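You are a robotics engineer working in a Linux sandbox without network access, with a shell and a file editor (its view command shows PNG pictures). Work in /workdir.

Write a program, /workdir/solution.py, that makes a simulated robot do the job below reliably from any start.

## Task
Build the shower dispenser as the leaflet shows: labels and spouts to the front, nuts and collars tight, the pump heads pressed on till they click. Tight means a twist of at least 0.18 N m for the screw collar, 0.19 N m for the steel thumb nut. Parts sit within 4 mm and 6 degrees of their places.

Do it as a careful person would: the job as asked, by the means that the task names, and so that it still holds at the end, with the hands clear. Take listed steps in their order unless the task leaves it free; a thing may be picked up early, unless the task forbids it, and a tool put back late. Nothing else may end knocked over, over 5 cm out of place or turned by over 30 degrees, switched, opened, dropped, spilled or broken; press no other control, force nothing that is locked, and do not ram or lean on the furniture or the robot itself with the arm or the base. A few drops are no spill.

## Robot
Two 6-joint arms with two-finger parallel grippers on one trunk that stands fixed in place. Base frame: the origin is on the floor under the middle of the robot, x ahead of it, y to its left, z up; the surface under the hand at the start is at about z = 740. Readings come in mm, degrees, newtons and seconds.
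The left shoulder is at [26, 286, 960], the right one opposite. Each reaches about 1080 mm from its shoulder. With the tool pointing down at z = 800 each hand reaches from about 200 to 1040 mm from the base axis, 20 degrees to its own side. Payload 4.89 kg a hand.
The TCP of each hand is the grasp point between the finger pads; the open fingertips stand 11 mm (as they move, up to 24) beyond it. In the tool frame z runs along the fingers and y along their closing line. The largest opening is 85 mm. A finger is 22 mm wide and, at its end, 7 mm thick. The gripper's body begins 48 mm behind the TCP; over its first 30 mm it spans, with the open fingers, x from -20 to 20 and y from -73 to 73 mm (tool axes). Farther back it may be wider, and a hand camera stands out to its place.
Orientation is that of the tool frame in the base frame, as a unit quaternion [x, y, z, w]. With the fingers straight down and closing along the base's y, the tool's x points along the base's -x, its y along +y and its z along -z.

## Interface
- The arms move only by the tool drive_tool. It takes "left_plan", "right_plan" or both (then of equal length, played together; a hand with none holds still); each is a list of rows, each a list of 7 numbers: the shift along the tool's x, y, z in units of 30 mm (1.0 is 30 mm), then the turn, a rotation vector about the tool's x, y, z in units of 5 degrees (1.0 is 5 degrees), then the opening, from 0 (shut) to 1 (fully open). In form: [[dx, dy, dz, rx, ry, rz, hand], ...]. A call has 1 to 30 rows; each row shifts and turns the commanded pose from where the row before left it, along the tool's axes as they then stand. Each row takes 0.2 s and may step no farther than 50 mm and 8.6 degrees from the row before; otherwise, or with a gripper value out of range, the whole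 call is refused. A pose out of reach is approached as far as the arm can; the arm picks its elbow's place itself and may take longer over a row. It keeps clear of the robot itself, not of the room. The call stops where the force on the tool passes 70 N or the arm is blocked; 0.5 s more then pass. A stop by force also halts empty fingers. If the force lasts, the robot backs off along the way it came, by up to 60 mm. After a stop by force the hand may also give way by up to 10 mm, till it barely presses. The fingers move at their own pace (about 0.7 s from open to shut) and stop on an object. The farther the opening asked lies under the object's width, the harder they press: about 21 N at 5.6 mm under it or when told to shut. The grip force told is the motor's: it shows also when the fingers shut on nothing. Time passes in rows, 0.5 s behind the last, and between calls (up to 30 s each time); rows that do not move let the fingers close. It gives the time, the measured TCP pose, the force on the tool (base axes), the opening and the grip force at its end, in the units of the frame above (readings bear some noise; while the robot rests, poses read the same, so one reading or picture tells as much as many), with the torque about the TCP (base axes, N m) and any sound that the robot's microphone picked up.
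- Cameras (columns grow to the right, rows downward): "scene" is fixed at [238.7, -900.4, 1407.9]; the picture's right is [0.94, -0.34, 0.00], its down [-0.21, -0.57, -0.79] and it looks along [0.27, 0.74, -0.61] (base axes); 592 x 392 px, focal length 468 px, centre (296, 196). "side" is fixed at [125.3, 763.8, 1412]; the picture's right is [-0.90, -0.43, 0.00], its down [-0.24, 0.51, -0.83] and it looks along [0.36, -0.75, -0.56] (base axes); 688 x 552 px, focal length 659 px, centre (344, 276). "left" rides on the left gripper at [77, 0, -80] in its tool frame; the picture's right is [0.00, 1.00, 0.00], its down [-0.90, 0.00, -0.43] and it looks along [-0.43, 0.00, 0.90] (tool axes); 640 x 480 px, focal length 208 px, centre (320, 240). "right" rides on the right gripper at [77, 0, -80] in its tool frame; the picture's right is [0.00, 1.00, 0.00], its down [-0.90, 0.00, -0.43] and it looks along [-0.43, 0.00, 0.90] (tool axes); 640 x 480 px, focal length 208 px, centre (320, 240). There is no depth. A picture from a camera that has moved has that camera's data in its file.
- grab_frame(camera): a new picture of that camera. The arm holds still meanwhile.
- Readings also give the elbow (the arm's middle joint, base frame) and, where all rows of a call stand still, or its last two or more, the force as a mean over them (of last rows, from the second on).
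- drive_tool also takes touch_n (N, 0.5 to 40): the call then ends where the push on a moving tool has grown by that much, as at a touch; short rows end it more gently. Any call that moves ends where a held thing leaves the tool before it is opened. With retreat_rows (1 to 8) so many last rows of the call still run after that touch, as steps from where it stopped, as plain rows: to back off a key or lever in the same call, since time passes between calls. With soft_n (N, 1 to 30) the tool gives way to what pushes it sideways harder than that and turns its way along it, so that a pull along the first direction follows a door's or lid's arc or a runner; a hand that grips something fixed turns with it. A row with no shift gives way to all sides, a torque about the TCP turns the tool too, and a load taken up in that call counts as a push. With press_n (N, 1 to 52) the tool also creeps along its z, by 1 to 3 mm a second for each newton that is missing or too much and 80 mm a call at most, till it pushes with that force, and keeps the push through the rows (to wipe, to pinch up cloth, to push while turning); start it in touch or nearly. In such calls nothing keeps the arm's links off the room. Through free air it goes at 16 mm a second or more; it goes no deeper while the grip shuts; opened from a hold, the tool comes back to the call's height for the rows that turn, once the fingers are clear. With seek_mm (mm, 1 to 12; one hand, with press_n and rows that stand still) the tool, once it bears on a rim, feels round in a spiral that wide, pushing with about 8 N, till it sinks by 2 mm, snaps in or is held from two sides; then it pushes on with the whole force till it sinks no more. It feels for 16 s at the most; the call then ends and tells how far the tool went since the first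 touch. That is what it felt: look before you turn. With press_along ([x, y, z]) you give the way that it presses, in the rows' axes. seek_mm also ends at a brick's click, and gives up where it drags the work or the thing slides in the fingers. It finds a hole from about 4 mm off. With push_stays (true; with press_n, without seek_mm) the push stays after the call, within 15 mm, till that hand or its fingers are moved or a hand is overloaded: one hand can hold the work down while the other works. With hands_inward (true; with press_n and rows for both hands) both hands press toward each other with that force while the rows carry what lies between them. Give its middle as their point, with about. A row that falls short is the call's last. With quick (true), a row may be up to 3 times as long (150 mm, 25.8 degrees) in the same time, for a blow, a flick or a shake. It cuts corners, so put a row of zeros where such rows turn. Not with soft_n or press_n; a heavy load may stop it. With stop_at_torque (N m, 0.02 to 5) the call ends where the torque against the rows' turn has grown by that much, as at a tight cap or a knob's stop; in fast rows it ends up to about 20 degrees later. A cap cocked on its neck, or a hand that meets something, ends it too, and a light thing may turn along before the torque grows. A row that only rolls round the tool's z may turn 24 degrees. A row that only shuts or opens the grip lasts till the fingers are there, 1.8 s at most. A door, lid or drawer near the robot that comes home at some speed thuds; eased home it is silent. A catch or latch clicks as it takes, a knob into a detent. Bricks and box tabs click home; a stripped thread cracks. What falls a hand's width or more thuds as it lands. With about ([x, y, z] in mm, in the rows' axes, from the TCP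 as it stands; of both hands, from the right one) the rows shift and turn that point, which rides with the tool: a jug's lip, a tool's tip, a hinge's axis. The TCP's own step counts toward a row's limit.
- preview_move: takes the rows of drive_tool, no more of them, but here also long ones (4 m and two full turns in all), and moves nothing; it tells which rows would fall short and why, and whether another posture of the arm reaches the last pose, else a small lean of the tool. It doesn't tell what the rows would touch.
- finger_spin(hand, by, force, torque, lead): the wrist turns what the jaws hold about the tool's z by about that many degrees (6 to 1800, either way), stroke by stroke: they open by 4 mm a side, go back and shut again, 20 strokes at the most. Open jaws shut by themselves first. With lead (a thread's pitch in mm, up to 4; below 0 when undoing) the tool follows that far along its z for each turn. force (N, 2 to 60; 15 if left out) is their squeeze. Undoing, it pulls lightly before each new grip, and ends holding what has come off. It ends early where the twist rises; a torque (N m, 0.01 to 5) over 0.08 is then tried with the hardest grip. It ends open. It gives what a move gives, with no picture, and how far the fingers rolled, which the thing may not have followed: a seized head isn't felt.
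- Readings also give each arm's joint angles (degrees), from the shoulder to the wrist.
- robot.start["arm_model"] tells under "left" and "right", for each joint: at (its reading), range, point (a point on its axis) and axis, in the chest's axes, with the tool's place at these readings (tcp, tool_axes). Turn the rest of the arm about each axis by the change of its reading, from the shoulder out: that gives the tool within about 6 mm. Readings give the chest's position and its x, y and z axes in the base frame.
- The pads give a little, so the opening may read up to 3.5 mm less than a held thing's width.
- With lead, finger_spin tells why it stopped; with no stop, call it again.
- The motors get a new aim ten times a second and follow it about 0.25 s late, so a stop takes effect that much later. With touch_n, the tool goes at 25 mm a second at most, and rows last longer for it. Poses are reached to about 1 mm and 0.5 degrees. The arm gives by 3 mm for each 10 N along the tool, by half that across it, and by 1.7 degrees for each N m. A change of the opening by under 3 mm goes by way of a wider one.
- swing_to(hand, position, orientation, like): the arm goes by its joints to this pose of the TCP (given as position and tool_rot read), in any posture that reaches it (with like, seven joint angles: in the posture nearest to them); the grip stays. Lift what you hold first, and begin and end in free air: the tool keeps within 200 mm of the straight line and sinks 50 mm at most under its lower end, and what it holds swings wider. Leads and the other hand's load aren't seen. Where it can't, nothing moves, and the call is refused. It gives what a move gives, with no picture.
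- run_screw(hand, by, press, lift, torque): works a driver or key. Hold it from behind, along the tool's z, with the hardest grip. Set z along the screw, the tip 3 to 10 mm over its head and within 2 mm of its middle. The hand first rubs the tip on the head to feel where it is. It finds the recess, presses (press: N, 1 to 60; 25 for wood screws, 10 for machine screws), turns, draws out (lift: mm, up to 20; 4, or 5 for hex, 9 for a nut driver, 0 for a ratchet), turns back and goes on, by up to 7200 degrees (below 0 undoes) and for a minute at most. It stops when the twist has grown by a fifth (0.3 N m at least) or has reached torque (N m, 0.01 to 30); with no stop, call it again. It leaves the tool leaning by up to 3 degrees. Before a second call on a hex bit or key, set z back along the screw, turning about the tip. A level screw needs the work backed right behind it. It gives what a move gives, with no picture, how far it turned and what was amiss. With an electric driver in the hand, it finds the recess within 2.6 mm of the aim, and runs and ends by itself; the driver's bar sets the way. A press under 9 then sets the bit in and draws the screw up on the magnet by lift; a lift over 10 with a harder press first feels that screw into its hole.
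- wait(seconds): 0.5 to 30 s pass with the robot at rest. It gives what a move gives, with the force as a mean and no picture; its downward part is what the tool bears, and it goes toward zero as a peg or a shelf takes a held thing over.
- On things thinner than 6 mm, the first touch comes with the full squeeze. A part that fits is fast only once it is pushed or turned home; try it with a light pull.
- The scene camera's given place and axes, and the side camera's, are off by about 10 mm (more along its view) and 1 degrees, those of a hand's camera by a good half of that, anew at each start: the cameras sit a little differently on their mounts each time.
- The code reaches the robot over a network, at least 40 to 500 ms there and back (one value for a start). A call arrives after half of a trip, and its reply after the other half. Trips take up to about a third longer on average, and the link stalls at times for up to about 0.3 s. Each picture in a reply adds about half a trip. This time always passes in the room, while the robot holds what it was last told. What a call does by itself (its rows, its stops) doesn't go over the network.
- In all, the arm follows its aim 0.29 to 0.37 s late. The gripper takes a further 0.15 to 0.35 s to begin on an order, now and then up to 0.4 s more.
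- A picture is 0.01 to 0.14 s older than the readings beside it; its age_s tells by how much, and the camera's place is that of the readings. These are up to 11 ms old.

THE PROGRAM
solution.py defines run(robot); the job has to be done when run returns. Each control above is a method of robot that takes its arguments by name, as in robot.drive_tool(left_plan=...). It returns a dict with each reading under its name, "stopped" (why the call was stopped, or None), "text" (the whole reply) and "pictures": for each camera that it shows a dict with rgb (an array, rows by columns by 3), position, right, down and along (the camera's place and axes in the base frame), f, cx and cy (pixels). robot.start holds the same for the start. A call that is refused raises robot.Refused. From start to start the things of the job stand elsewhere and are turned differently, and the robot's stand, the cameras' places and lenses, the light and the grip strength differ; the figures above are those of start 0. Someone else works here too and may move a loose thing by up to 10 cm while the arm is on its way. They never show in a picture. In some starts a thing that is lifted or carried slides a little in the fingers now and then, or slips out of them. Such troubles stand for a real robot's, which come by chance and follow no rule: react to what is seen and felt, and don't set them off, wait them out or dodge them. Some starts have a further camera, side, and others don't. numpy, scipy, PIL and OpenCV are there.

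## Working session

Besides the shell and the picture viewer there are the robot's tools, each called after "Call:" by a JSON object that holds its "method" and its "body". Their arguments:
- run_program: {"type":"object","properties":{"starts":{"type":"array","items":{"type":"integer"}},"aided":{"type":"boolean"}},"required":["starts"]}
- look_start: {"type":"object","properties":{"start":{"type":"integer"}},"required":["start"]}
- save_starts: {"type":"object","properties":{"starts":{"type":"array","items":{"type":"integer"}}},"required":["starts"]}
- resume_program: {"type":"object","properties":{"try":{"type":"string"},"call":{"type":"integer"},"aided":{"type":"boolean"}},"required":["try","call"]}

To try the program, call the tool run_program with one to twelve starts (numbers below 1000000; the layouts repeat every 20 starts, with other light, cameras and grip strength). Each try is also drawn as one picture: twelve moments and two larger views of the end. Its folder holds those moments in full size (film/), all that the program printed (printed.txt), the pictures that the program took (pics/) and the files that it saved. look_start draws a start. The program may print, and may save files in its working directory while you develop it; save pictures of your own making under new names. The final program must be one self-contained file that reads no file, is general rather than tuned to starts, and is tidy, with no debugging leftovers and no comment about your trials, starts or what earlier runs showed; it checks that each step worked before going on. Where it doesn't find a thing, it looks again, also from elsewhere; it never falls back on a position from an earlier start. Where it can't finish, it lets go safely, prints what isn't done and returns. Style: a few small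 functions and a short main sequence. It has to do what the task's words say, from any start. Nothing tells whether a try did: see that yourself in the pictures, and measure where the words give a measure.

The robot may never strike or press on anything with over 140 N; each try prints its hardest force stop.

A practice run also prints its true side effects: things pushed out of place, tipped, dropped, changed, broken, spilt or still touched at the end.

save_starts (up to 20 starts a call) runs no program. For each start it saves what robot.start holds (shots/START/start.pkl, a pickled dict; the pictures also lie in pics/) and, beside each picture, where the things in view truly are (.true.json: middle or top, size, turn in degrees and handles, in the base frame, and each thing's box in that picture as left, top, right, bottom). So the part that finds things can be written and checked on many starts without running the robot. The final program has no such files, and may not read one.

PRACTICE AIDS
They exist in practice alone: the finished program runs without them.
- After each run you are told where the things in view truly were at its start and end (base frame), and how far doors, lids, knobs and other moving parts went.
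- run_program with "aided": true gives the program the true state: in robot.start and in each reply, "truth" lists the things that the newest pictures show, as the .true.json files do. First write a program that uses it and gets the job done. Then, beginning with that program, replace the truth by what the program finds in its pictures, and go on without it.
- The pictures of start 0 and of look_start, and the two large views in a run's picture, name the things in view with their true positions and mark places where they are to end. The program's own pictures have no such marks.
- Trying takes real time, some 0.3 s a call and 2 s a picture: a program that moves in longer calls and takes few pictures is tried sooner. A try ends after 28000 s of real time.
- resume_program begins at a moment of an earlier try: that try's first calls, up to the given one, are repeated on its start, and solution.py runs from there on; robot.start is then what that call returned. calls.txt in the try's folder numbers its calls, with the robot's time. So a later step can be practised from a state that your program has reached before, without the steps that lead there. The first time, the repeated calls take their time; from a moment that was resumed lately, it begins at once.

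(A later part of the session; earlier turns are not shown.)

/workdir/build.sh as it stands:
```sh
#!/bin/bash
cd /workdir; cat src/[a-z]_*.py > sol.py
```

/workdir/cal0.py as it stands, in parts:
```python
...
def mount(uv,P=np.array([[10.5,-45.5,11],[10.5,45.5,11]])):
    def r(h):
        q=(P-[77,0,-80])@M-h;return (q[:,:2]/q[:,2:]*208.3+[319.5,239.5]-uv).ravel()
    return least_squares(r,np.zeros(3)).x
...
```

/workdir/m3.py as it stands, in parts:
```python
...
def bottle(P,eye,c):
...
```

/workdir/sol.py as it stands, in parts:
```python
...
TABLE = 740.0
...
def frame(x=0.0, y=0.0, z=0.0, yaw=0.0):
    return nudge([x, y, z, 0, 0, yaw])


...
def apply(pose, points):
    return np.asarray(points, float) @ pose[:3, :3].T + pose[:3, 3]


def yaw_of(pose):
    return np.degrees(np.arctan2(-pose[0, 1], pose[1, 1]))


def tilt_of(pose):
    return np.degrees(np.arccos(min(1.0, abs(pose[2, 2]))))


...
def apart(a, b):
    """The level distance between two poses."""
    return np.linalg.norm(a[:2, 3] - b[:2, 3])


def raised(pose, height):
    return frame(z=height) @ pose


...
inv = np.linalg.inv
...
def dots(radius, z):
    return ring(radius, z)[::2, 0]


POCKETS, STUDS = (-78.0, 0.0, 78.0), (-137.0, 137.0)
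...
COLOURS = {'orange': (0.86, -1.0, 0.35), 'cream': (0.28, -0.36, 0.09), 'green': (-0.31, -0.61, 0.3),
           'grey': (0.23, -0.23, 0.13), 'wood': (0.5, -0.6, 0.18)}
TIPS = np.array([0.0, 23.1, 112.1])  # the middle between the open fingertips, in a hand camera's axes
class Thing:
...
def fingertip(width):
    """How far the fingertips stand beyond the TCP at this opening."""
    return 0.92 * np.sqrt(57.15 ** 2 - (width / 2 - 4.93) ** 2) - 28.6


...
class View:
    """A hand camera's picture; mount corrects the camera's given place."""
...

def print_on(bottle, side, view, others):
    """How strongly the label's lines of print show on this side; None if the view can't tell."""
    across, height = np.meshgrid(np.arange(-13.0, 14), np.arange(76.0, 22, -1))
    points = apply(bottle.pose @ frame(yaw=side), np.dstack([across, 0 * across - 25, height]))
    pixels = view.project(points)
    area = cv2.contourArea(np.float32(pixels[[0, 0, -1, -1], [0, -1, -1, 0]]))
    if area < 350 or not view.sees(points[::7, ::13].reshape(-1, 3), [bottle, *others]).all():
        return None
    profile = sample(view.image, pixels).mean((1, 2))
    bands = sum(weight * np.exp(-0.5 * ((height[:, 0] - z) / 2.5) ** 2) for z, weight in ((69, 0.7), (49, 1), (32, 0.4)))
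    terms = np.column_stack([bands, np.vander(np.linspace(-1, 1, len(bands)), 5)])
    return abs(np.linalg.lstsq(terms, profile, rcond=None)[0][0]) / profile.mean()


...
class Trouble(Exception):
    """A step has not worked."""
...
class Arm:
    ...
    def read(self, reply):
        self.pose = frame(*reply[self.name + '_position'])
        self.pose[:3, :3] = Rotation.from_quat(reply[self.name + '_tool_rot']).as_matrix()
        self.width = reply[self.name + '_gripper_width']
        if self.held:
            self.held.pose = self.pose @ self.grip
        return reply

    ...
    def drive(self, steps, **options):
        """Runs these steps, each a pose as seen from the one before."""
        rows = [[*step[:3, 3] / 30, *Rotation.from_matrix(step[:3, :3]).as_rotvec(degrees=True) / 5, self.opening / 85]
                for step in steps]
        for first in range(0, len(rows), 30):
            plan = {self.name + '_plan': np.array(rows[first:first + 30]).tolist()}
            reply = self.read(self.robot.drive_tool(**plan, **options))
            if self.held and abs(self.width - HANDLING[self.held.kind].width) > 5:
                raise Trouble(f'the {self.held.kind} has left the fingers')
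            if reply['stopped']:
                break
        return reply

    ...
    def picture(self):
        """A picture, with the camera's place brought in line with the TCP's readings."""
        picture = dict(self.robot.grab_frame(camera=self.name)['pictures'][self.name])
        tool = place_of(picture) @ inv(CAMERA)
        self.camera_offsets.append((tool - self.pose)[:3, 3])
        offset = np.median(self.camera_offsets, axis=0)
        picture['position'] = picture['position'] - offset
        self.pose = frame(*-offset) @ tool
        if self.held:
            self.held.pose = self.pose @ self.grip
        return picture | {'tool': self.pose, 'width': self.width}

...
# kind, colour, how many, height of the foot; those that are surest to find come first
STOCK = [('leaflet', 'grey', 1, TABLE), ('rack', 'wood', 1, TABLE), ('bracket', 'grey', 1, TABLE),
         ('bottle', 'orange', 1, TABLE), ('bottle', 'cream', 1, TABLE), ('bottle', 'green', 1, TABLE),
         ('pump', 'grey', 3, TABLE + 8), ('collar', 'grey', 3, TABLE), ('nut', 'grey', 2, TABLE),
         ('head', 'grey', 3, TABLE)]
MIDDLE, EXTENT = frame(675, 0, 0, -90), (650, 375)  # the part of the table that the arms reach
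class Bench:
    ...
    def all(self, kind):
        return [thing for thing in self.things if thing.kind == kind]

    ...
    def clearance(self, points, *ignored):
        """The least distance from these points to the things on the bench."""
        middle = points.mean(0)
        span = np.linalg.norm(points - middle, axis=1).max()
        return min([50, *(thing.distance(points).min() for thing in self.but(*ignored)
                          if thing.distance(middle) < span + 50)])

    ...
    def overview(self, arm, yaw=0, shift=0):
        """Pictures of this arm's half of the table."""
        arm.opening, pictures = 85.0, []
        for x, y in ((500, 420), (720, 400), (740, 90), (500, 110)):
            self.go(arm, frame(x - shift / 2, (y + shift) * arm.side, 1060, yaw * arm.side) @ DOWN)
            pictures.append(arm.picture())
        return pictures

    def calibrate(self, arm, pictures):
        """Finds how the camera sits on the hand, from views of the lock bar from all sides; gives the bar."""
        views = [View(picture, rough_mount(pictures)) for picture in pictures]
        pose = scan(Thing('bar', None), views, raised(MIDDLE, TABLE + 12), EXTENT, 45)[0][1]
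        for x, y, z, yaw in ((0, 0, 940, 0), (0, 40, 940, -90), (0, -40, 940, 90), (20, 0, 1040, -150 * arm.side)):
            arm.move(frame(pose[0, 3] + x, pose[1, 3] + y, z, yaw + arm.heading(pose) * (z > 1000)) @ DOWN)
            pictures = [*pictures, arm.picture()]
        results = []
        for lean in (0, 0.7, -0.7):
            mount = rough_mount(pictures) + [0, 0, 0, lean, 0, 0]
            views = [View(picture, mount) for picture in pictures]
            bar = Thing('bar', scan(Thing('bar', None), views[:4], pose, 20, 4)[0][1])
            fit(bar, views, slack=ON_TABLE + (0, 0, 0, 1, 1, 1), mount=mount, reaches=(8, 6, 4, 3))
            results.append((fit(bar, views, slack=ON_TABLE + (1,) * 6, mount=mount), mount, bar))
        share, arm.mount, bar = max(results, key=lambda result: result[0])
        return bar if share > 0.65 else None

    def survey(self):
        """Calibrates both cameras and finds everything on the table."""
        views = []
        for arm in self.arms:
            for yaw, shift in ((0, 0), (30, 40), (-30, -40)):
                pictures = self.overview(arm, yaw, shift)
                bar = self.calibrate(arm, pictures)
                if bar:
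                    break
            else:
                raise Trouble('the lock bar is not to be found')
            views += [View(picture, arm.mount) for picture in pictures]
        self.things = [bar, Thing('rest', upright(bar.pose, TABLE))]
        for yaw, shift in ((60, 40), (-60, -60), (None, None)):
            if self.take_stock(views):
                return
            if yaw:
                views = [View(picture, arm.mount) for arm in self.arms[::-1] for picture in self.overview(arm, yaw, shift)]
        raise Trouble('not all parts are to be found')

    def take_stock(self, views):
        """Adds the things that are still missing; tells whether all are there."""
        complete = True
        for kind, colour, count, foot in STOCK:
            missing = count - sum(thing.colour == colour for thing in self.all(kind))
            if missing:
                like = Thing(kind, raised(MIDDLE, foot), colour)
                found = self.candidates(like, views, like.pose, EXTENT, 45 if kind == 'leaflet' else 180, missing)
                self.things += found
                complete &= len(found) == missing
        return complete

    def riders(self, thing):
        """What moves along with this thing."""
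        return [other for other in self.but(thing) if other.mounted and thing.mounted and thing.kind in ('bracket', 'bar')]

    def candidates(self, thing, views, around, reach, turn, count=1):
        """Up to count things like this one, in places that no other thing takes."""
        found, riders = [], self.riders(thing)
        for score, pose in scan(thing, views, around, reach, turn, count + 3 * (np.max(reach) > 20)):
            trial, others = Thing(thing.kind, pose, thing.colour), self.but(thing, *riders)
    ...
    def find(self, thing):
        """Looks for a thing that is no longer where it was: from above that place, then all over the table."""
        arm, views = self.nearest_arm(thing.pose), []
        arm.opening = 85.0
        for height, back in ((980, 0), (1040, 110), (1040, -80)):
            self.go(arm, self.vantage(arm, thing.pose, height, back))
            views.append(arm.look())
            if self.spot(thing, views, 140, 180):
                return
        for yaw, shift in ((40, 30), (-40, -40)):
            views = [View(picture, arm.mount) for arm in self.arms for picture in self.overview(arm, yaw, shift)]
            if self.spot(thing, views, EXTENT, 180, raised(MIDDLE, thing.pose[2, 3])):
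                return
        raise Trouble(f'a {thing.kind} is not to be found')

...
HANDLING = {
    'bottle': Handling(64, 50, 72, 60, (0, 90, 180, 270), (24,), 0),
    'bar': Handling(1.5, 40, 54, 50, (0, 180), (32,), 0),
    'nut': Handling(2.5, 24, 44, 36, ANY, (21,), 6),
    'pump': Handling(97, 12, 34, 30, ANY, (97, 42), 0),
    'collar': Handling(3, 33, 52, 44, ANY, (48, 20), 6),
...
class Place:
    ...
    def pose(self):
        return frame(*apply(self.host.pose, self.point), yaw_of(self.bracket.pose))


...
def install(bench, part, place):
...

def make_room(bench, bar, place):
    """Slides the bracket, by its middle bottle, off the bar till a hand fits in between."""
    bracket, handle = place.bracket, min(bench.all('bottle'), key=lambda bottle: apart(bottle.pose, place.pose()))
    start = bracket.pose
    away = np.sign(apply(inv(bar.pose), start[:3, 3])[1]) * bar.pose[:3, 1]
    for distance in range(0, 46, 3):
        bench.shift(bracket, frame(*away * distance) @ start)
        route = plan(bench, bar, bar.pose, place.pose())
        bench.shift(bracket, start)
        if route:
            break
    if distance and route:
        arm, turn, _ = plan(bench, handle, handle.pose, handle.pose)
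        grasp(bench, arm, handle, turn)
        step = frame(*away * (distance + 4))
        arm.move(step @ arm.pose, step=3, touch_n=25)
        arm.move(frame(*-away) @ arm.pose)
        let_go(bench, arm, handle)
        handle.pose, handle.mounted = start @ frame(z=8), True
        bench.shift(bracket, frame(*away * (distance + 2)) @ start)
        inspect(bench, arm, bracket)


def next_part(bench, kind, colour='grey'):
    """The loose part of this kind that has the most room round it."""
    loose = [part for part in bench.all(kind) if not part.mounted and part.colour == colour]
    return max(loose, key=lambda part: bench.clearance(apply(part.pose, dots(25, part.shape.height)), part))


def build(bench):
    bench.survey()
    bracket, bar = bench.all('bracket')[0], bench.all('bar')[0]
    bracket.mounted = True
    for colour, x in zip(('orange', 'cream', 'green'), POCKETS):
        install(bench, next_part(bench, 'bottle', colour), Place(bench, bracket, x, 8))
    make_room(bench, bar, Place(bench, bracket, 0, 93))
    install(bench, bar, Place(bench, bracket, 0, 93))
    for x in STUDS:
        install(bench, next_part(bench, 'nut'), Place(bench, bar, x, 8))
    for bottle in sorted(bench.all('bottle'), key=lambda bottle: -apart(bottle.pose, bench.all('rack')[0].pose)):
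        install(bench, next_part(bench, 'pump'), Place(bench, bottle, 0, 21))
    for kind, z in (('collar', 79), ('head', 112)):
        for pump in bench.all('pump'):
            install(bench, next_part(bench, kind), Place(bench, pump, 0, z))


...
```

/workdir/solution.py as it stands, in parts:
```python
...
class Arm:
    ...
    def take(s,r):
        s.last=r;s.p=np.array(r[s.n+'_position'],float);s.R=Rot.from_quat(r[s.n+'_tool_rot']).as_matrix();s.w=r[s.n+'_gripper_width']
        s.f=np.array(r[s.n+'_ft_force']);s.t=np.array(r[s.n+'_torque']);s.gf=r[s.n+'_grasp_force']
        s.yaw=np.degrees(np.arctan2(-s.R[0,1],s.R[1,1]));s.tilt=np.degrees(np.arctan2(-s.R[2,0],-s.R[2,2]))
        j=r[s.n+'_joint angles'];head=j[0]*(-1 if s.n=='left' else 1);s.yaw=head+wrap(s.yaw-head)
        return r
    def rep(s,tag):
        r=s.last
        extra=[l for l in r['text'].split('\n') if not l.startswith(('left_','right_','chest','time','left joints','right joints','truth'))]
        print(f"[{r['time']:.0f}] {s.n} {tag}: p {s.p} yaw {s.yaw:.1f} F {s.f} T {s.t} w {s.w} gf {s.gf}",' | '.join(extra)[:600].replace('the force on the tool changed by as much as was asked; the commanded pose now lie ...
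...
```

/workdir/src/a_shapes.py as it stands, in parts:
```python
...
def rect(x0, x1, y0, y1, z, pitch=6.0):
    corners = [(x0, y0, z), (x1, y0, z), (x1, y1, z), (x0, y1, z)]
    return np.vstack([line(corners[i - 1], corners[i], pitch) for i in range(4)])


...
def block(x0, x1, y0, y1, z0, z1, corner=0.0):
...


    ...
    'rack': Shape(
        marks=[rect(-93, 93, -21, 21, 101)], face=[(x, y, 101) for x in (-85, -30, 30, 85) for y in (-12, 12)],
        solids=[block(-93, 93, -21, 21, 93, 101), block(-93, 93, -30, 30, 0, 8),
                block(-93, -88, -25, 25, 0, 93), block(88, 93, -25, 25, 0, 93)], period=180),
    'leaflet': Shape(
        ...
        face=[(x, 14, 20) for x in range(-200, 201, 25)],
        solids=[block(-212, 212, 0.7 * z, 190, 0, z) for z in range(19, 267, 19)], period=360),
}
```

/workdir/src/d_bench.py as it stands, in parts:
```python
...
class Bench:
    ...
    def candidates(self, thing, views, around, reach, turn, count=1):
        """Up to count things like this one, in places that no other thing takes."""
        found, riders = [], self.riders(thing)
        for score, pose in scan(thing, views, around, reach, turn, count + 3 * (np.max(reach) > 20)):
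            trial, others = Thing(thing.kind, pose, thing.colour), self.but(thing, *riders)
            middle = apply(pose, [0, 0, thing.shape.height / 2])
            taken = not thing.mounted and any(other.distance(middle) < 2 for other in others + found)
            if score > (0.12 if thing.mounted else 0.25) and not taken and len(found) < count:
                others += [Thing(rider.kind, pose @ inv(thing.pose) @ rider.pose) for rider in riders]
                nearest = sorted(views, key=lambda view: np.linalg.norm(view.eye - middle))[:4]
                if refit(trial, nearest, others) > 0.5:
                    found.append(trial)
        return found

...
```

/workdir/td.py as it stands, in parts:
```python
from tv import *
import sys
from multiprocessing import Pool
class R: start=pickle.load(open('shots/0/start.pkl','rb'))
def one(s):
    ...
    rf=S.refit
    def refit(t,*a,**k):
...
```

View /workdir/v/a.png

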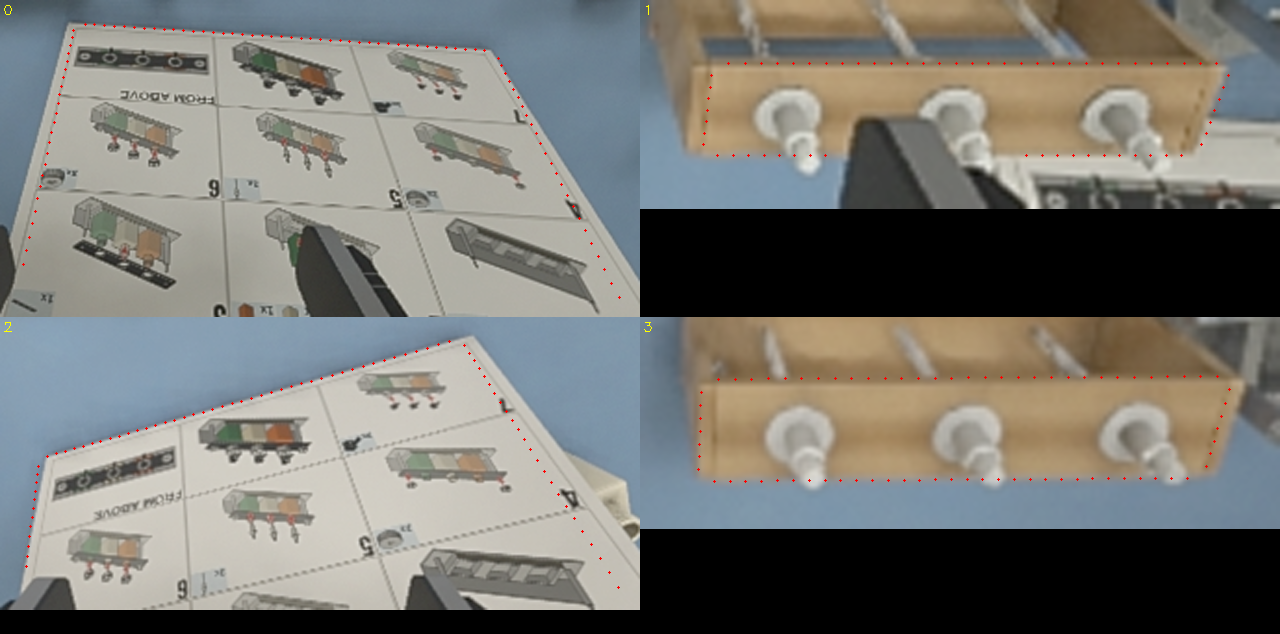

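```bash
cd /workdir; export OMP_NUM_THREADS=1 OPENBLAS_NUM_THREADS=1; python - <<'E'
s=open('src/d_bench.py').read()
s=s.replace("if refit(trial, nearest, others) > 0.5:","if refit(trial, nearest, others) > (0.3 if thing.kind in ('leaflet', 'rack') else 0.5):")
open('src/d_bench.py','w').write(s)
s=open('src/a_shapes.py').read()
s=s.replace("block(-212, 212, 0.7 * z, 190, 0, z)","block(-222, 222, 0.7 * z - 15, 190, 0, z)")
s=s.replace("rect(-93, 93, -21, 21, 101)","rect(-95, 95, -21, 21, 101)").replace("block(-93, 93, -21, 21, 93, 101), block(-93, 93, -30, 30, 0, 8)","block(-97, 97, -21, 21, 93, 101), block(-97, 97, -30, 30, 0, 8)").replace("block(-93, -88, -25, 25, 0, 93), block(88, 93, -25, 25, 0, 93)","block(-97, -88, -25, 25, 0, 93), block(88, 97, -25, 25, 0, 93)")
open('src/a_shapes.py','w').write(s)
E
./build.sh; python td.py
```

```text
1 False 33s lea 0.00 lea 0.00 lea 0.00 lea 0.00 rac 0.62 bra 0.90 bot 0.77 bot 0.77 bot 0.69 pum 0.89 pum 0.89 pum 0.85 col 0.92 col 0.96 col 0.87 nut 0.99 nut 0.97 hea 0.86 hea 0.85 hea 0.89
2 False 36s lea 0.00 lea 0.00 lea 0.00 lea 0.00 rac 0.65 bra 0.80 bot 0.56 bot 0.68 bot 0.56 pum 0.76 pum 0.77 pum 0.74 col 0.69 col 0.67 col 0.66 nut 0.96 nut 0.93 hea 0.75 hea 0.73 hea 0.77
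3 False 31s lea 0.00 lea 0.00 lea 0.00 lea 0.00 rac 0.70 bra 0.85 bot 0.67 bot 0.77 bot 0.68 pum 0.91 pum 0.84 pum 0.86 col 0.91 col 0.93 col 0.96 nut 0.97 nut 0.98 hea 0.94 hea 0.87 hea 0.84
4 False 31s lea 0.00 lea 0.00 lea 0.00 lea 0.00 rac 0.53 bra 0.90 bot 0.70 bot 0.74 bot 0.73 pum 0.83 pum 0.84 pum 0.82 col 0.87 col 0.91 col 0.80 nut 0.99 nut 0.96 hea 0.94 hea 0.88 hea 0.88
5 False 34s lea 0.00 lea 0.00 lea 0.00 lea 0.00 rac 0.63 bra 0.81 bot 0.46 bot 0.62 bot 0.47 pum 0.76 pum 0.79 pum 0.85 col 0.72 col 0.63 col 0.68 nut 0.93 nut 0.93 hea 0.71 hea 0.69 hea 0.75
6 False 33s lea 0.00 lea 0.00 lea 0.00 lea 0.00 rac 0.68 bra 0.85 bot 0.56 bot 0.70 bot 0.59 pum 0.85 pum 0.77 pum 0.84 col 0.89 col 0.76 col 0.89 nut 0.93 nut 0.95 hea 0.83 hea 0.80 hea 0.79
7 False 31s lea 0.00 lea 0.00 lea 0.00 lea 0.00 rac 0.64 bra 0.88 bot 0.64 bot 0.75 bot 0.68 pum 0.92 pum 0.87 pum 0.86 col 0.89 col 0.89 col 0.92 nut 0.99 nut 0.93 hea 0.87 hea 0.87 hea 0.91
8 False 31s lea 0.00 lea 0.00 lea 0.00 lea 0.00 rac 0.65 bra 0.88 bot 0.66 bot 0.66 bot 0.72 pum 0.90 pum 0.88 pum 0.87 col 0.95 col 0.92 col 0.92 nut 1.00 nut 0.97 hea 0.89 hea 0.87 hea 0.85
9 False 33s lea 0.00 lea 0.00 lea 0.00 lea 0.00 rac 0.63 bra 0.79 bot 0.65 bot 0.66 bot 0.58 pum 0.73 pum 0.72 pum 0.73 col 0.53 col 0.62 col 0.64 nut 1.00 nut 0.89 hea 0.83 hea 0.87 hea 0.84
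10 False 32s lea 0.00 lea 0.00 lea 0.00 lea 0.00 rac 0.55 bra 0.91 bot 0.70 bot 0.69 bot 0.65 pum 0.87 pum 0.76 pum 0.89 col 0.90 col 0.92 col 0.85 nut 0.96 nut 0.96 hea 0.83 hea 0.86 hea 0.86
11 False 35s lea 0.00 lea 0.00 lea 0.00 lea 0.00 rac 0.78 bra 0.86 bot 0.70 bot 0.70 bot 0.67 pum 0.85 pum 0.91 pum 0.92 col 0.85 col 0.85 col 0.91 nut 0.99 nutX 0.45 nutX 0.41 nutX 0.38 hea 0.92 hea 0.93 hea 0.87
12 False 34s lea 0.00 lea 0.00 lea 0.00 lea 0.00 rac 0.62 bra 0.88 bot 0.64 bot 0.76 bot 0.57 pum 0.85 pum 0.84 pum 0.85 col 0.89 col 0.88 col 0.86 nut 0.99 nut 0.99 hea 0.84 hea 0.86 hea 0.84
13 False 35s lea 0.00 lea 0.00 lea 0.00 lea 0.00 rac 0.70 bra 0.80 bot 0.75 bot 0.75 bot 0.70 pum 0.78 pum 0.81 pum 0.83 col 0.72 col 0.82 col 0.77 nut 0.92 nut 0.96 hea 0.81 hea 0.86 hea 0.86
14 False 35s lea 0.00 lea 0.00 lea 0.00 lea 0.00 rac 0.71 bra 0.84 bot 0.68 bot 0.72 bot 0.68 pum 0.83 pum 0.83 pum 0.80 col 0.86 col 0.87 col 0.83 nut 0.99 nut 0.93 hea 0.88 hea 0.78 hea 0.87
15 False 34s lea 0.00 lea 0.00 lea 0.00 lea 0.00 rac 0.58 bra 0.85 bot 0.64 bot 0.62 bot 0.60 pum 0.80 pum 0.79 pum 0.76 col 0.93 col 0.89 col 0.78 nut 0.98 nut 0.93 hea 0.93 hea 0.88 hea 0.89
16 False 34s lea 0.00 lea 0.00 lea 0.00 lea 0.00 rac 0.56 bra 0.89 bot 0.71 bot 0.73 bot 0.65 pum 0.86 pum 0.87 pum 0.83 col 0.75 col 0.83 col 0.82 nut 0.98 nut 0.97 hea 0.87 hea 0.85 hea 0.86
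17 False 36s lea 0.00 lea 0.00 lea 0.00 lea 0.00 rac 0.58 bra 0.89 bot 0.72 bot 0.73 bot 0.52 pum 0.77 pum 0.75 pum 0.74 col 0.81 col 0.77 col 0.82 nut 0.98 nut 0.95 hea 0.89 hea 0.89 hea 0.90
18 False 34s lea 0.00 lea 0.00 lea 0.00 lea 0.00 rac 0.73 bra 0.82 bot 0.71 bot 0.80 bot 0.67 pum 0.75 pum 0.76 pum 0.76 col 0.76 col 0.64 col 0.67 nut 0.96 nut 0.97 hea 0.94 hea 0.91 hea 0.90
19 False 32s lea 0.00 lea 0.00 lea 0.00 lea 0.00 rac 0.62 bra 0.84 bot 0.66 bot 0.61 bot 0.66 pum 0.77 pum 0.74 pum 0.73 col 0.64 col 0.62 col 0.70 nut 0.97 nut 0.97 hea 0.88 hea 0.88 hea 0.87
20 False 32s lea 0.00 lea 0.00 lea 0.00 lea 0.00 rac 0.58 bra 0.88 bot 0.60 bot 0.74 bot 0.60 pum 0.83 pum 0.84 pum 0.81 col 0.93 col 0.94 col 0.92 nut 0.93 nut 0.92 hea 0.92 hea 0.73 hea 0.77
```

```bash
cd /workdir; export OMP_NUM_THREADS=1 OPENBLAS_NUM_THREADS=1; python - <<'E'
s=open('src/d_bench.py').read()
s=s.replace("(0.3 if thing.kind in ('leaflet', 'rack') else 0.5):","(0.5 if thing.colour == 'grey' else 0.3):")
s=s.replace("('leaflet', 'grey', 1, TABLE)","('leaflet', 'paper', 1, TABLE)")
a=s.index("        for yaw, shift in ((60, 40), (-60, -60), (None, None)):");b=s.index("    def riders(")
s=s[:a]+'''        self.take_stock(views)

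    def overviews(self):
        """Pictures of the whole table, each time from other places."""
        for yaw, shift in ((50, 40), (-50, -50), (90, -20)):
            yield [View(picture, arm.mount) for arm in self.arms for picture in self.overview(arm, yaw, shift)]

    def take_stock(self, views):
        """Adds the things that are still missing."""
        for kind, colour, count, foot in STOCK:
            missing = count - sum(thing.colour == colour for thing in self.all(kind))
            if missing:
                like = Thing(kind, raised(MIDDLE, foot), colour)
                self.things += self.candidates(like, views, like.pose, EXTENT, 45 if kind == 'leaflet' else 180, missing)

    def pick(self, kind, colour='grey'):
        """The loose thing of this kind that has the most room round it; looks for one if none is known."""
        overviews = self.overviews()
        while not (loose := [thing for thing in self.all(kind) if thing.colour == colour and not thing.mounted]):
            views = next(overviews, None)
            if not views:
                raise Trouble(f'no {kind} is to be found')
            self.take_stock(views)
        return max(loose, key=lambda thing: self.clearance(apply(thing.pose, dots(25, 20)), thing))

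'''+s[b:]
s=s.replace("""        for yaw, shift in ((40, 30), (-40, -40)):
            views = [View(picture, arm.mount) for arm in self.arms for picture in self.overview(arm, yaw, shift)]
""","""        for views in self.overviews():
""")
open('src/d_bench.py','w').write(s)
s=open('src/a_shapes.py').read()
s=s.replace("block(-222, 222, 0.7 * z - 15, 190, 0, z)","block(-212, 212, 0.7 * z, 190, 0, z)")
open('src/a_shapes.py','w').write(s)
s=open('src/b_vision.py').read()
s=s.replace("'grey': (0.23, -0.23, 0.13), ","'grey': (0.23, -0.23, 0.13), 'paper': (0.23, -0.23, 0.13), ")
open('src/b_vision.py','w').write(s)
s=open('src/f_job.py').read()
a=s.index("def next_part(");b=s.index("def build(")
s=s[:a]+s[b:]
s=s.replace("next_part(bench, ","bench.pick(")
s=s.replace("""    bracket, bar = bench.all('bracket')[0], bench.all('bar')[0]
""","""    _, rack, bracket, *bottles = (bench.pick(kind, colour) for kind, colour, *_ in STOCK[:6])
    bar = bench.pick('bar')
""")
s=s.replace("""    for colour, x in zip(('orange', 'cream', 'green'), POCKETS):
        install(bench, bench.pick('bottle', colour), Place""","""    for bottle, x in zip(bottles, POCKETS):
        install(bench, bottle, Place""")
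s=s.replace("sorted(bench.all('bottle'), key=lambda bottle: -apart(bottle.pose, bench.all('rack')[0].pose))","sorted(bottles, key=lambda bottle: -apart(bottle.pose, rack.pose))")
open('src/f_job.py','w').write(s)
E
cat > dbg.py <<'E'


# ======== development logging
import time as _time, traceback as _tb, pickle as _pk
_LOG = open('log.txt', 'w', buffering=1); _S = dict(t=0, truth=[], n=0, snaps=[])
def _log(*a): print(f"[{_S['t']:.0f} #{_S['n']}]", *a, file=_LOG)
def _fmt(p): return f"({p[0,3]:.1f},{p[1,3]:.1f},{p[2,3]:.1f} y{yaw_of(p):.1f} t{tilt_of(p):.1f})"
def _true(thing):
    c = apply(thing.pose, [0, {'head': -11.7, 'bracket': 2}.get(thing.kind, 0), thing.shape.height / 2])
    T = [t for t in _S['truth'] if [k for k in ('bracket','bottle','bar','nut','collar','head','pump','leaflet','') if k in t['name']][0] == thing.kind]
    if not T: return ''
    t = min(T, key=lambda t: np.linalg.norm(c - t['centre']))
    return f" err{np.round(c - t['centre'], 1).tolist()} Tyaw {t['yaw']} Ttilt {t['tilt']}"
class _Robot:
    def __init__(s, r): s.r = r; s.start = r.start; s.Refused = r.Refused
    def __getattr__(s, name):
        f = getattr(s.r, name)
        def call(**k):
            r = f(**k); _S['n'] += 1
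            if 'time' in r: _S['t'] = r['time']
            if name == 'grab_frame': _S['truth'] = r.get('truth', [])
            opts = {a: b for a, b in k.items() if 'plan' not in a}
            if name != 'grab_frame':
                h = k.get('hand') or ('left' if 'left_plan' in k else 'right')
                extra = [l for l in r['text'].split('\n') if not l.startswith(('left_', 'right_', 'chest', 'time', 'left joints', 'right joints', 'truth'))]
                if opts or extra:
                    _log('   ', h[0], name if name != 'drive_tool' else '', opts, r[h + '_position'], 'F', r[h + '_ft_force'], 'w', r[h + '_gripper_width'], ' | '.join(extra).replace("the force on the tool changed by as much as was asked; the commanded pose now lies on the row's line, as far along as the tool got", 'TOUCH')[:330])
            return r
        return call
def _wrap(owner, name, after=None, before=None):
    f = getattr(owner, name) if owner else globals()[name]
    def g(*a, **k):
        if before: _log(name, before(*a, **k))
        r = f(*a, **k)
        if after: _log(name, after(r, *a, **k))
        return r
    setattr(owner, name, g) if owner else globals().__setitem__(name, g)
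_refit = refit
def refit(thing, views, others=(), **k):
    p0 = thing.pose; q = _refit(thing, views, others, **k); _S['q'] = round(q, 2)
    _S['snaps'].append((_S['n'], thing.kind, thing.colour, p0, thing.pose, q, [(o.kind, o.pose) for o in others], k, [(v.n, v.tool, v.width, v.mount_, v.given) for v in views], _S['truth']))
    return q
_scan = scan
def scan(*a, **k):
    r = _scan(*a, **k); _S['sc'] = round(r[0][0], 2); _S['q'] = None; return r
_vi = View.__init__
def _init(s, picture, mount):
    _vi(s, picture, mount); s.n, s.tool, s.width, s.mount_ = picture['n'], picture['tool'], picture['width'], np.copy(mount)
View.__init__ = _init
_pic = Arm.picture
Arm.picture = lambda s: _pic(s) | {'n': f"{_S['n']:03d}_{s.name}"}
_wrap(Bench, 'spot', after=lambda r, b, t, v, reach=12, *a, **k: f"{t.kind} r{reach} {r} sc {_S['sc']} q {_S['q']} {_fmt(t.pose)}{_true(t)}")
_wrap(Bench, 'find', before=lambda b, t: t.kind)
_wrap(Bench, 'calibrate', after=lambda r, b, arm, p: f"{arm.name} {arm.mount.round(2).tolist()} {r and _fmt(r.pose)}")
_wrap(Bench, 'take_stock', after=lambda r, b, v: ' '.join(f"{t.kind}{_fmt(t.pose)}" for t in b.things))
_wrap(None, 'print_on', after=lambda r, b, side, *a: f"{side} {r}")
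def _g(arm):
    g = arm.grip @ frame(z=HANDLING[arm.held.kind].tips + fingertip(HANDLING[arm.held.kind].width)); z = g[:3, 2]
    return f"in hand {g[:3,3].round(1).tolist()} lean x{np.degrees(z[0]):.1f} y{np.degrees(z[1]):.1f} turn {yaw_of(inv(arm.grip)):.1f}"
_wrap(None, 'regard', after=lambda r, b, arm, v: f"{arm.held.kind} slid {r:.1f} sc {_S['sc']} q {_S['q']} w {arm.width} {_g(arm)} {_fmt(arm.held.pose)}{_true(arm.held)}")
_wrap(None, 'install', before=lambda b, p, pl: f"==== {p.kind} {p.colour} {_fmt(p.pose)} -> {_fmt(pl.pose())}")
_wrap(None, 'grasp', before=lambda b, arm, p, turn: f"{arm.name} {turn}")
_wrap(None, 'offer', after=lambda r, b, arm, pl, turn: f"{arm.held.kind} rests {r:.1f} off {apart(arm.held.pose, pl.pose()):.1f}")
for _n in ('relay', 'recover', 'make_room', 'confirm'): _wrap(None, _n, before=lambda *a: '')
_print = print
def print(*a, **k):
    _print(*a, **k)
    if 'file' not in k: _log('PRINT', *a)
_run = run
def run(robot):
    try: _run(_Robot(robot))
    except Exception: _log(_tb.format_exc()); _print(_tb.format_exc()[-600:])
    _pk.dump(_S['snaps'], open('snaps.pkl', 'wb')); _log('cpu', _time.process_time())
E
cat > build.sh <<'E'
#!/bin/bash
cd /workdir; cat src/[a-z]_*.py > sol.py; if [ "$1" = final ]; then cp sol.py solution.py; else cat sol.py dbg.py > solution.py; fi; python -m pyflakes sol.py 2>/dev/null; python -c "import sol"
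E
./build.sh; python --version; wc sol.py
```

```text
Python 3.13.15
 1091  6334 51351 sol.py
```

Call:
{"method": "run_program", "body": {"starts": [0,1,2,3], "aided": true}}

```text
start 0: the program ran to its end; ended at 766 s after 507 calls; force stops 0; side effects: none; picture: runs/019_start0/film.png
truly, at the start (base frame, mm): dispenser bracket middle [574.0, -76.0, 799.0], turned -100.0 degrees; orange shampoo bottle middle [487.0, 412.0, 796.0], turned -27.0 degrees; pump middle [599.0, -340.0, 809.0], turned -90.0 degrees; cream conditioner bottle middle [715.0, 253.0, 796.0], turned 126.0 degrees; pump middle [599.0, -400.0, 809.0], turned -90.0 degrees; green body wash bottle middle [837.0, 77.0, 796.0], turned 8.0 degrees; pump middle [599.0, -460.0, 809.0], turned -90.0 degrees; lock bar middle [464.0, -100.0, 756.0], turned -90.0 degrees; screw collar middle [422.0, -319.0, 749.0], turned -62.0 degrees; pump head middle [427.0, 134.0, 750.0], turned -89.0 degrees; screw collar middle [544.0, -436.0, 749.0], turned -85.0 degrees; pump head middle [476.0, 184.0, 750.0], turned -110.0 degrees; screw collar middle [456.0, -501.0, 749.0], turned -122.0 degrees; pump head middle [497.0, 254.0, 750.0], turned -75.0 degrees; steel thumb nut middle [524.0, 130.0, 747.0], turned -73.0 degrees; steel thumb nut middle [557.0, 234.0, 747.0], turned 7.0 degrees
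truly, at the end (base frame, mm): dispenser bracket middle [574.0, -76.0, 799.0], turned -100.0 degrees; orange shampoo bottle middle [563.0, 151.0, 765.0], turned 151.0 degrees; pump middle [599.0, -340.0, 809.0], turned -90.0 degrees; cream conditioner bottle middle [715.0, 253.0, 796.0], turned 126.0 degrees; pump middle [599.0, -400.0, 809.0], turned -90.0 degrees; green body wash bottle middle [837.0, 77.0, 796.0], turned 8.0 degrees; pump middle [599.0, -460.0, 809.0], turned -90.0 degrees; lock bar middle [464.0, -100.0, 756.0], turned -90.0 degrees; screw collar middle [422.0, -319.0, 749.0], turned -62.0 degrees; pump head middle [427.0, 134.0, 750.0], turned -89.0 degrees; screw collar middle [544.0, -436.0, 749.0], turned -85.0 degrees; pump head middle [454.0, 167.0, 750.0], turned -119.0 degrees; screw collar middle [456.0, -501.0, 749.0], turned -122.0 degrees; pump head middle [497.0, 254.0, 750.0], turned -75.0 degrees; steel thumb nut middle [523.0, 130.0, 747.0], turned -73.0 degrees; steel thumb nut middle [542.0, 238.0, 752.0], turned 74.0 degrees
the bottle has left the fingers; trying again
a bottle is not to be found; trying again
a bottle is not to be found; trying again
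a bottle is not to be found; trying again
a bottle is not to be found; trying again
Not finished: a bottle could not be fitted

start 1: the program ran to its end; ended at 163 s after 65 calls; force stops 0; side effects: sd orange is still touched; picture: runs/019_start1/film.png
truly, at the start (base frame, mm): dispenser bracket middle [623.0, 47.0, 799.0], turned 104.0 degrees; orange shampoo bottle middle [663.0, 324.0, 796.0], turned -179.0 degrees; pump middle [649.0, -190.0, 809.0], turned -90.0 degrees; cream conditioner bottle middle [818.0, 514.0, 796.0], turned 170.0 degrees; pump middle [649.0, -250.0, 809.0], turned -90.0 degrees; green body wash bottle middle [705.0, 479.0, 796.0], turned 58.0 degrees; pump middle [649.0, -310.0, 809.0], turned -90.0 degrees; lock bar middle [514.0, 50.0, 756.0], turned -90.0 degrees; screw collar middle [459.0, -118.0, 749.0], turned -81.0 degrees; pump head middle [577.0, 330.0, 750.0], turned -129.0 degrees; screw collar middle [523.0, -254.0, 749.0], turned -96.0 degrees; pump head middle [511.0, 274.0, 750.0], turned -88.0 degrees; screw collar middle [507.0, -324.0, 749.0], turned -118.0 degrees; pump head middle [558.0, 494.0, 750.0], turned -100.0 degrees; steel thumb nut middle [584.0, 258.0, 747.0], turned -72.0 degrees; steel thumb nut middle [565.0, 419.0, 747.0], turned -113.0 degrees
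truly, at the end (base frame, mm): dispenser bracket middle [623.0, 47.0, 799.0], turned 104.0 degrees; orange shampoo bottle middle [660.0, -99.0, 942.0], turned 104.0 degrees; pump middle [649.0, -190.0, 809.0], turned -90.0 degrees; cream conditioner bottle middle [818.0, 514.0, 796.0], turned 170.0 degrees; pump middle [649.0, -250.0, 809.0], turned -90.0 degrees; green body wash bottle middle [705.0, 479.0, 796.0], turned 58.0 degrees; pump middle [649.0, -310.0, 809.0], turned -90.0 degrees; lock bar middle [514.0, 50.0, 756.0], turned -90.0 degrees; screw collar middle [459.0, -118.0, 749.0], turned -81.0 degrees; pump head middle [577.0, 330.0, 750.0], turned -129.0 degrees; screw collar middle [523.0, -254.0, 749.0], turned -96.0 degrees; pump head middle [511.0, 274.0, 750.0], turned -88.0 degrees; screw collar middle [507.0, -324.0, 749.0], turned -118.0 degrees; pump head middle [558.0, 494.0, 750.0], turned -100.0 degrees; steel thumb nut middle [584.0, 258.0, 747.0], turned -72.0 degrees; steel thumb nut middle [565.0, 419.0, 747.0], turned -113.0 degrees
the left arm fell short: None; trying again
Not finished: recover while holding
Traceback (most recent call last):
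  File "solution.py", line 1162, in run
    try: _run(_Robot(robot))
         ~~~~^^^^^^^^^^^^^^^
  File "solution.py", line 1091, in run
    bench.travel(arm, bench.berth(arm))
    ~~~~~~~~~~~~^^^^^^^^^^^^^^^^^^^^^^^
  File "solution.py", line 572, in travel
    arm.move(pose)
    ~~~~~~~~^^^^^^
  File "solution.py", line 482, in move
    raise Trouble(f'the {self.name} arm fell short: {reply["stopped"]}')
<run_path>.Trouble: the left arm fell short: None

start 2: the program ran to its end; ended at 744 s after 495 calls; force stops 0; side effects: none; picture: runs/019_start2/film.png
truly, at the start (base frame, mm): dispenser bracket middle [616.0, -61.0, 799.0], turned -102.0 degrees; orange shampoo bottle middle [731.0, 53.0, 796.0], turned 32.0 degrees; pump middle [649.0, -290.0, 809.0], turned -90.0 degrees; cream conditioner bottle middle [688.0, 274.0, 796.0], turned -11.0 degrees; pump middle [649.0, -350.0, 809.0], turned -90.0 degrees; green body wash bottle middle [809.0, 287.0, 796.0], turned -121.0 degrees; pump middle [649.0, -410.0, 809.0], turned -90.0 degrees; lock bar middle [511.0, -49.0, 756.0], turned -89.0 degrees; screw collar middle [502.0, -262.0, 749.0], turned -101.0 degrees; pump head middle [484.0, 189.0, 750.0], turned -90.0 degrees; screw collar middle [556.0, -270.0, 749.0], turned -88.0 degrees; pump head middle [591.0, 283.0, 750.0], turned 49.0 degrees; screw collar middle [509.0, -412.0, 749.0], turned 12.0 degrees; pump head middle [513.0, 297.0, 750.0], turned 48.0 degrees; steel thumb nut middle [580.0, 227.0, 747.0], turned -99.0 degrees; steel thumb nut middle [664.0, 184.0, 747.0], turned -114.0 degrees
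truly, at the end (base frame, mm): dispenser bracket middle [616.0, -61.0, 799.0], turned -102.0 degrees; orange shampoo bottle middle [629.0, 15.0, 804.0], turned -101.0 degrees; pump middle [649.0, -290.0, 809.0], turned -90.0 degrees; cream conditioner bottle middle [753.0, 328.0, 765.0], turned -96.0 degrees; pump middle [649.0, -350.0, 809.0], turned -90.0 degrees; green body wash bottle middle [811.0, 287.0, 796.0], turned -120.0 degrees; pump middle [649.0, -410.0, 809.0], turned -90.0 degrees; lock bar middle [511.0, -49.0, 756.0], turned -89.0 degrees; screw collar middle [502.0, -262.0, 749.0], turned -101.0 degrees; pump head middle [484.0, 189.0, 750.0], turned -90.0 degrees; screw collar middle [556.0, -270.0, 749.0], turned -88.0 degrees; pump head middle [591.0, 283.0, 750.0], turned 49.0 degrees; screw collar middle [509.0, -412.0, 749.0], turned 12.0 degrees; pump head middle [513.0, 297.0, 750.0], turned 48.0 degrees; steel thumb nut middle [580.0, 227.0, 747.0], turned -99.0 degrees; steel thumb nut middle [664.0, 184.0, 747.0], turned -114.0 degrees
the bottle has left the fingers; trying again
a bottle is not to be found; trying again
a bottle is not to be found; trying again
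a bottle is not to be found; trying again
a bottle is not to be found; trying again
Not finished: a bottle could not be fitted

start 3: the program ran to its end; ended at 283 s after 127 calls; force stops 0; side effects: none; picture: runs/019_start3/film.png
truly, at the start (base frame, mm): dispenser bracket middle [620.0, -44.0, 799.0], turned -83.0 degrees; orange shampoo bottle middle [786.0, 253.0, 796.0], turned -111.0 degrees; pump middle [649.0, -340.0, 809.0], turned -90.0 degrees; cream conditioner bottle middle [693.0, 175.0, 796.0], turned -127.0 degrees; pump middle [649.0, -400.0, 809.0], turned -90.0 degrees; green body wash bottle middle [500.0, 351.0, 796.0], turned -33.0 degrees; pump middle [649.0, -460.0, 809.0], turned -90.0 degrees; lock bar middle [514.0, -100.0, 756.0], turned -90.0 degrees; screw collar middle [550.0, -303.0, 749.0], turned 174.0 degrees; pump head middle [474.0, 99.0, 750.0], turned -74.0 degrees; screw collar middle [593.0, -379.0, 749.0], turned -112.0 degrees; pump head middle [510.0, 178.0, 750.0], turned -86.0 degrees; screw collar middle [508.0, -431.0, 749.0], turned -155.0 degrees; pump head middle [616.0, 227.0, 750.0], turned 41.0 degrees; steel thumb nut middle [617.0, 169.0, 747.0], turned -89.0 degrees; steel thumb nut middle [697.0, 268.0, 747.0], turned -4.0 degrees
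truly, at the end (base frame, mm): dispenser bracket middle [620.0, -44.0, 799.0], turned -83.0 degrees; orange shampoo bottle middle [608.0, 49.0, 808.0], turned -86.0 degrees; pump middle [649.0, -340.0, 809.0], turned -90.0 degrees; cream conditioner bottle middle [693.0, 175.0, 796.0], turned -127.0 degrees; pump middle [649.0, -400.0, 809.0], turned -90.0 degrees; green body wash bottle middle [500.0, 351.0, 796.0], turned -33.0 degrees; pump middle [649.0, -460.0, 809.0], turned -90.0 degrees; lock bar middle [514.0, -100.0, 756.0], turned -90.0 degrees; screw collar middle [550.0, -303.0, 749.0], turned 174.0 degrees; pump head middle [474.0, 99.0, 750.0], turned -74.0 degrees; screw collar middle [593.0, -379.0, 749.0], turned -112.0 degrees; pump head middle [510.0, 178.0, 750.0], turned -86.0 degrees; screw collar middle [508.0, -431.0, 749.0], turned -155.0 degrees; pump head middle [616.0, 227.0, 750.0], turned 41.0 degrees; steel thumb nut middle [617.0, 169.0, 747.0], turned -89.0 degrees; steel thumb nut middle [697.0, 268.0, 747.0], turned -4.0 degrees
the bottle has left the fingers; trying again
the bottle does not show clearly; trying again
the bottle does not show clearly; trying again
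the bottle does not show clearly; trying again
the bottle does not show clearly; trying again
Not finished: a bottle could not be fitted
```

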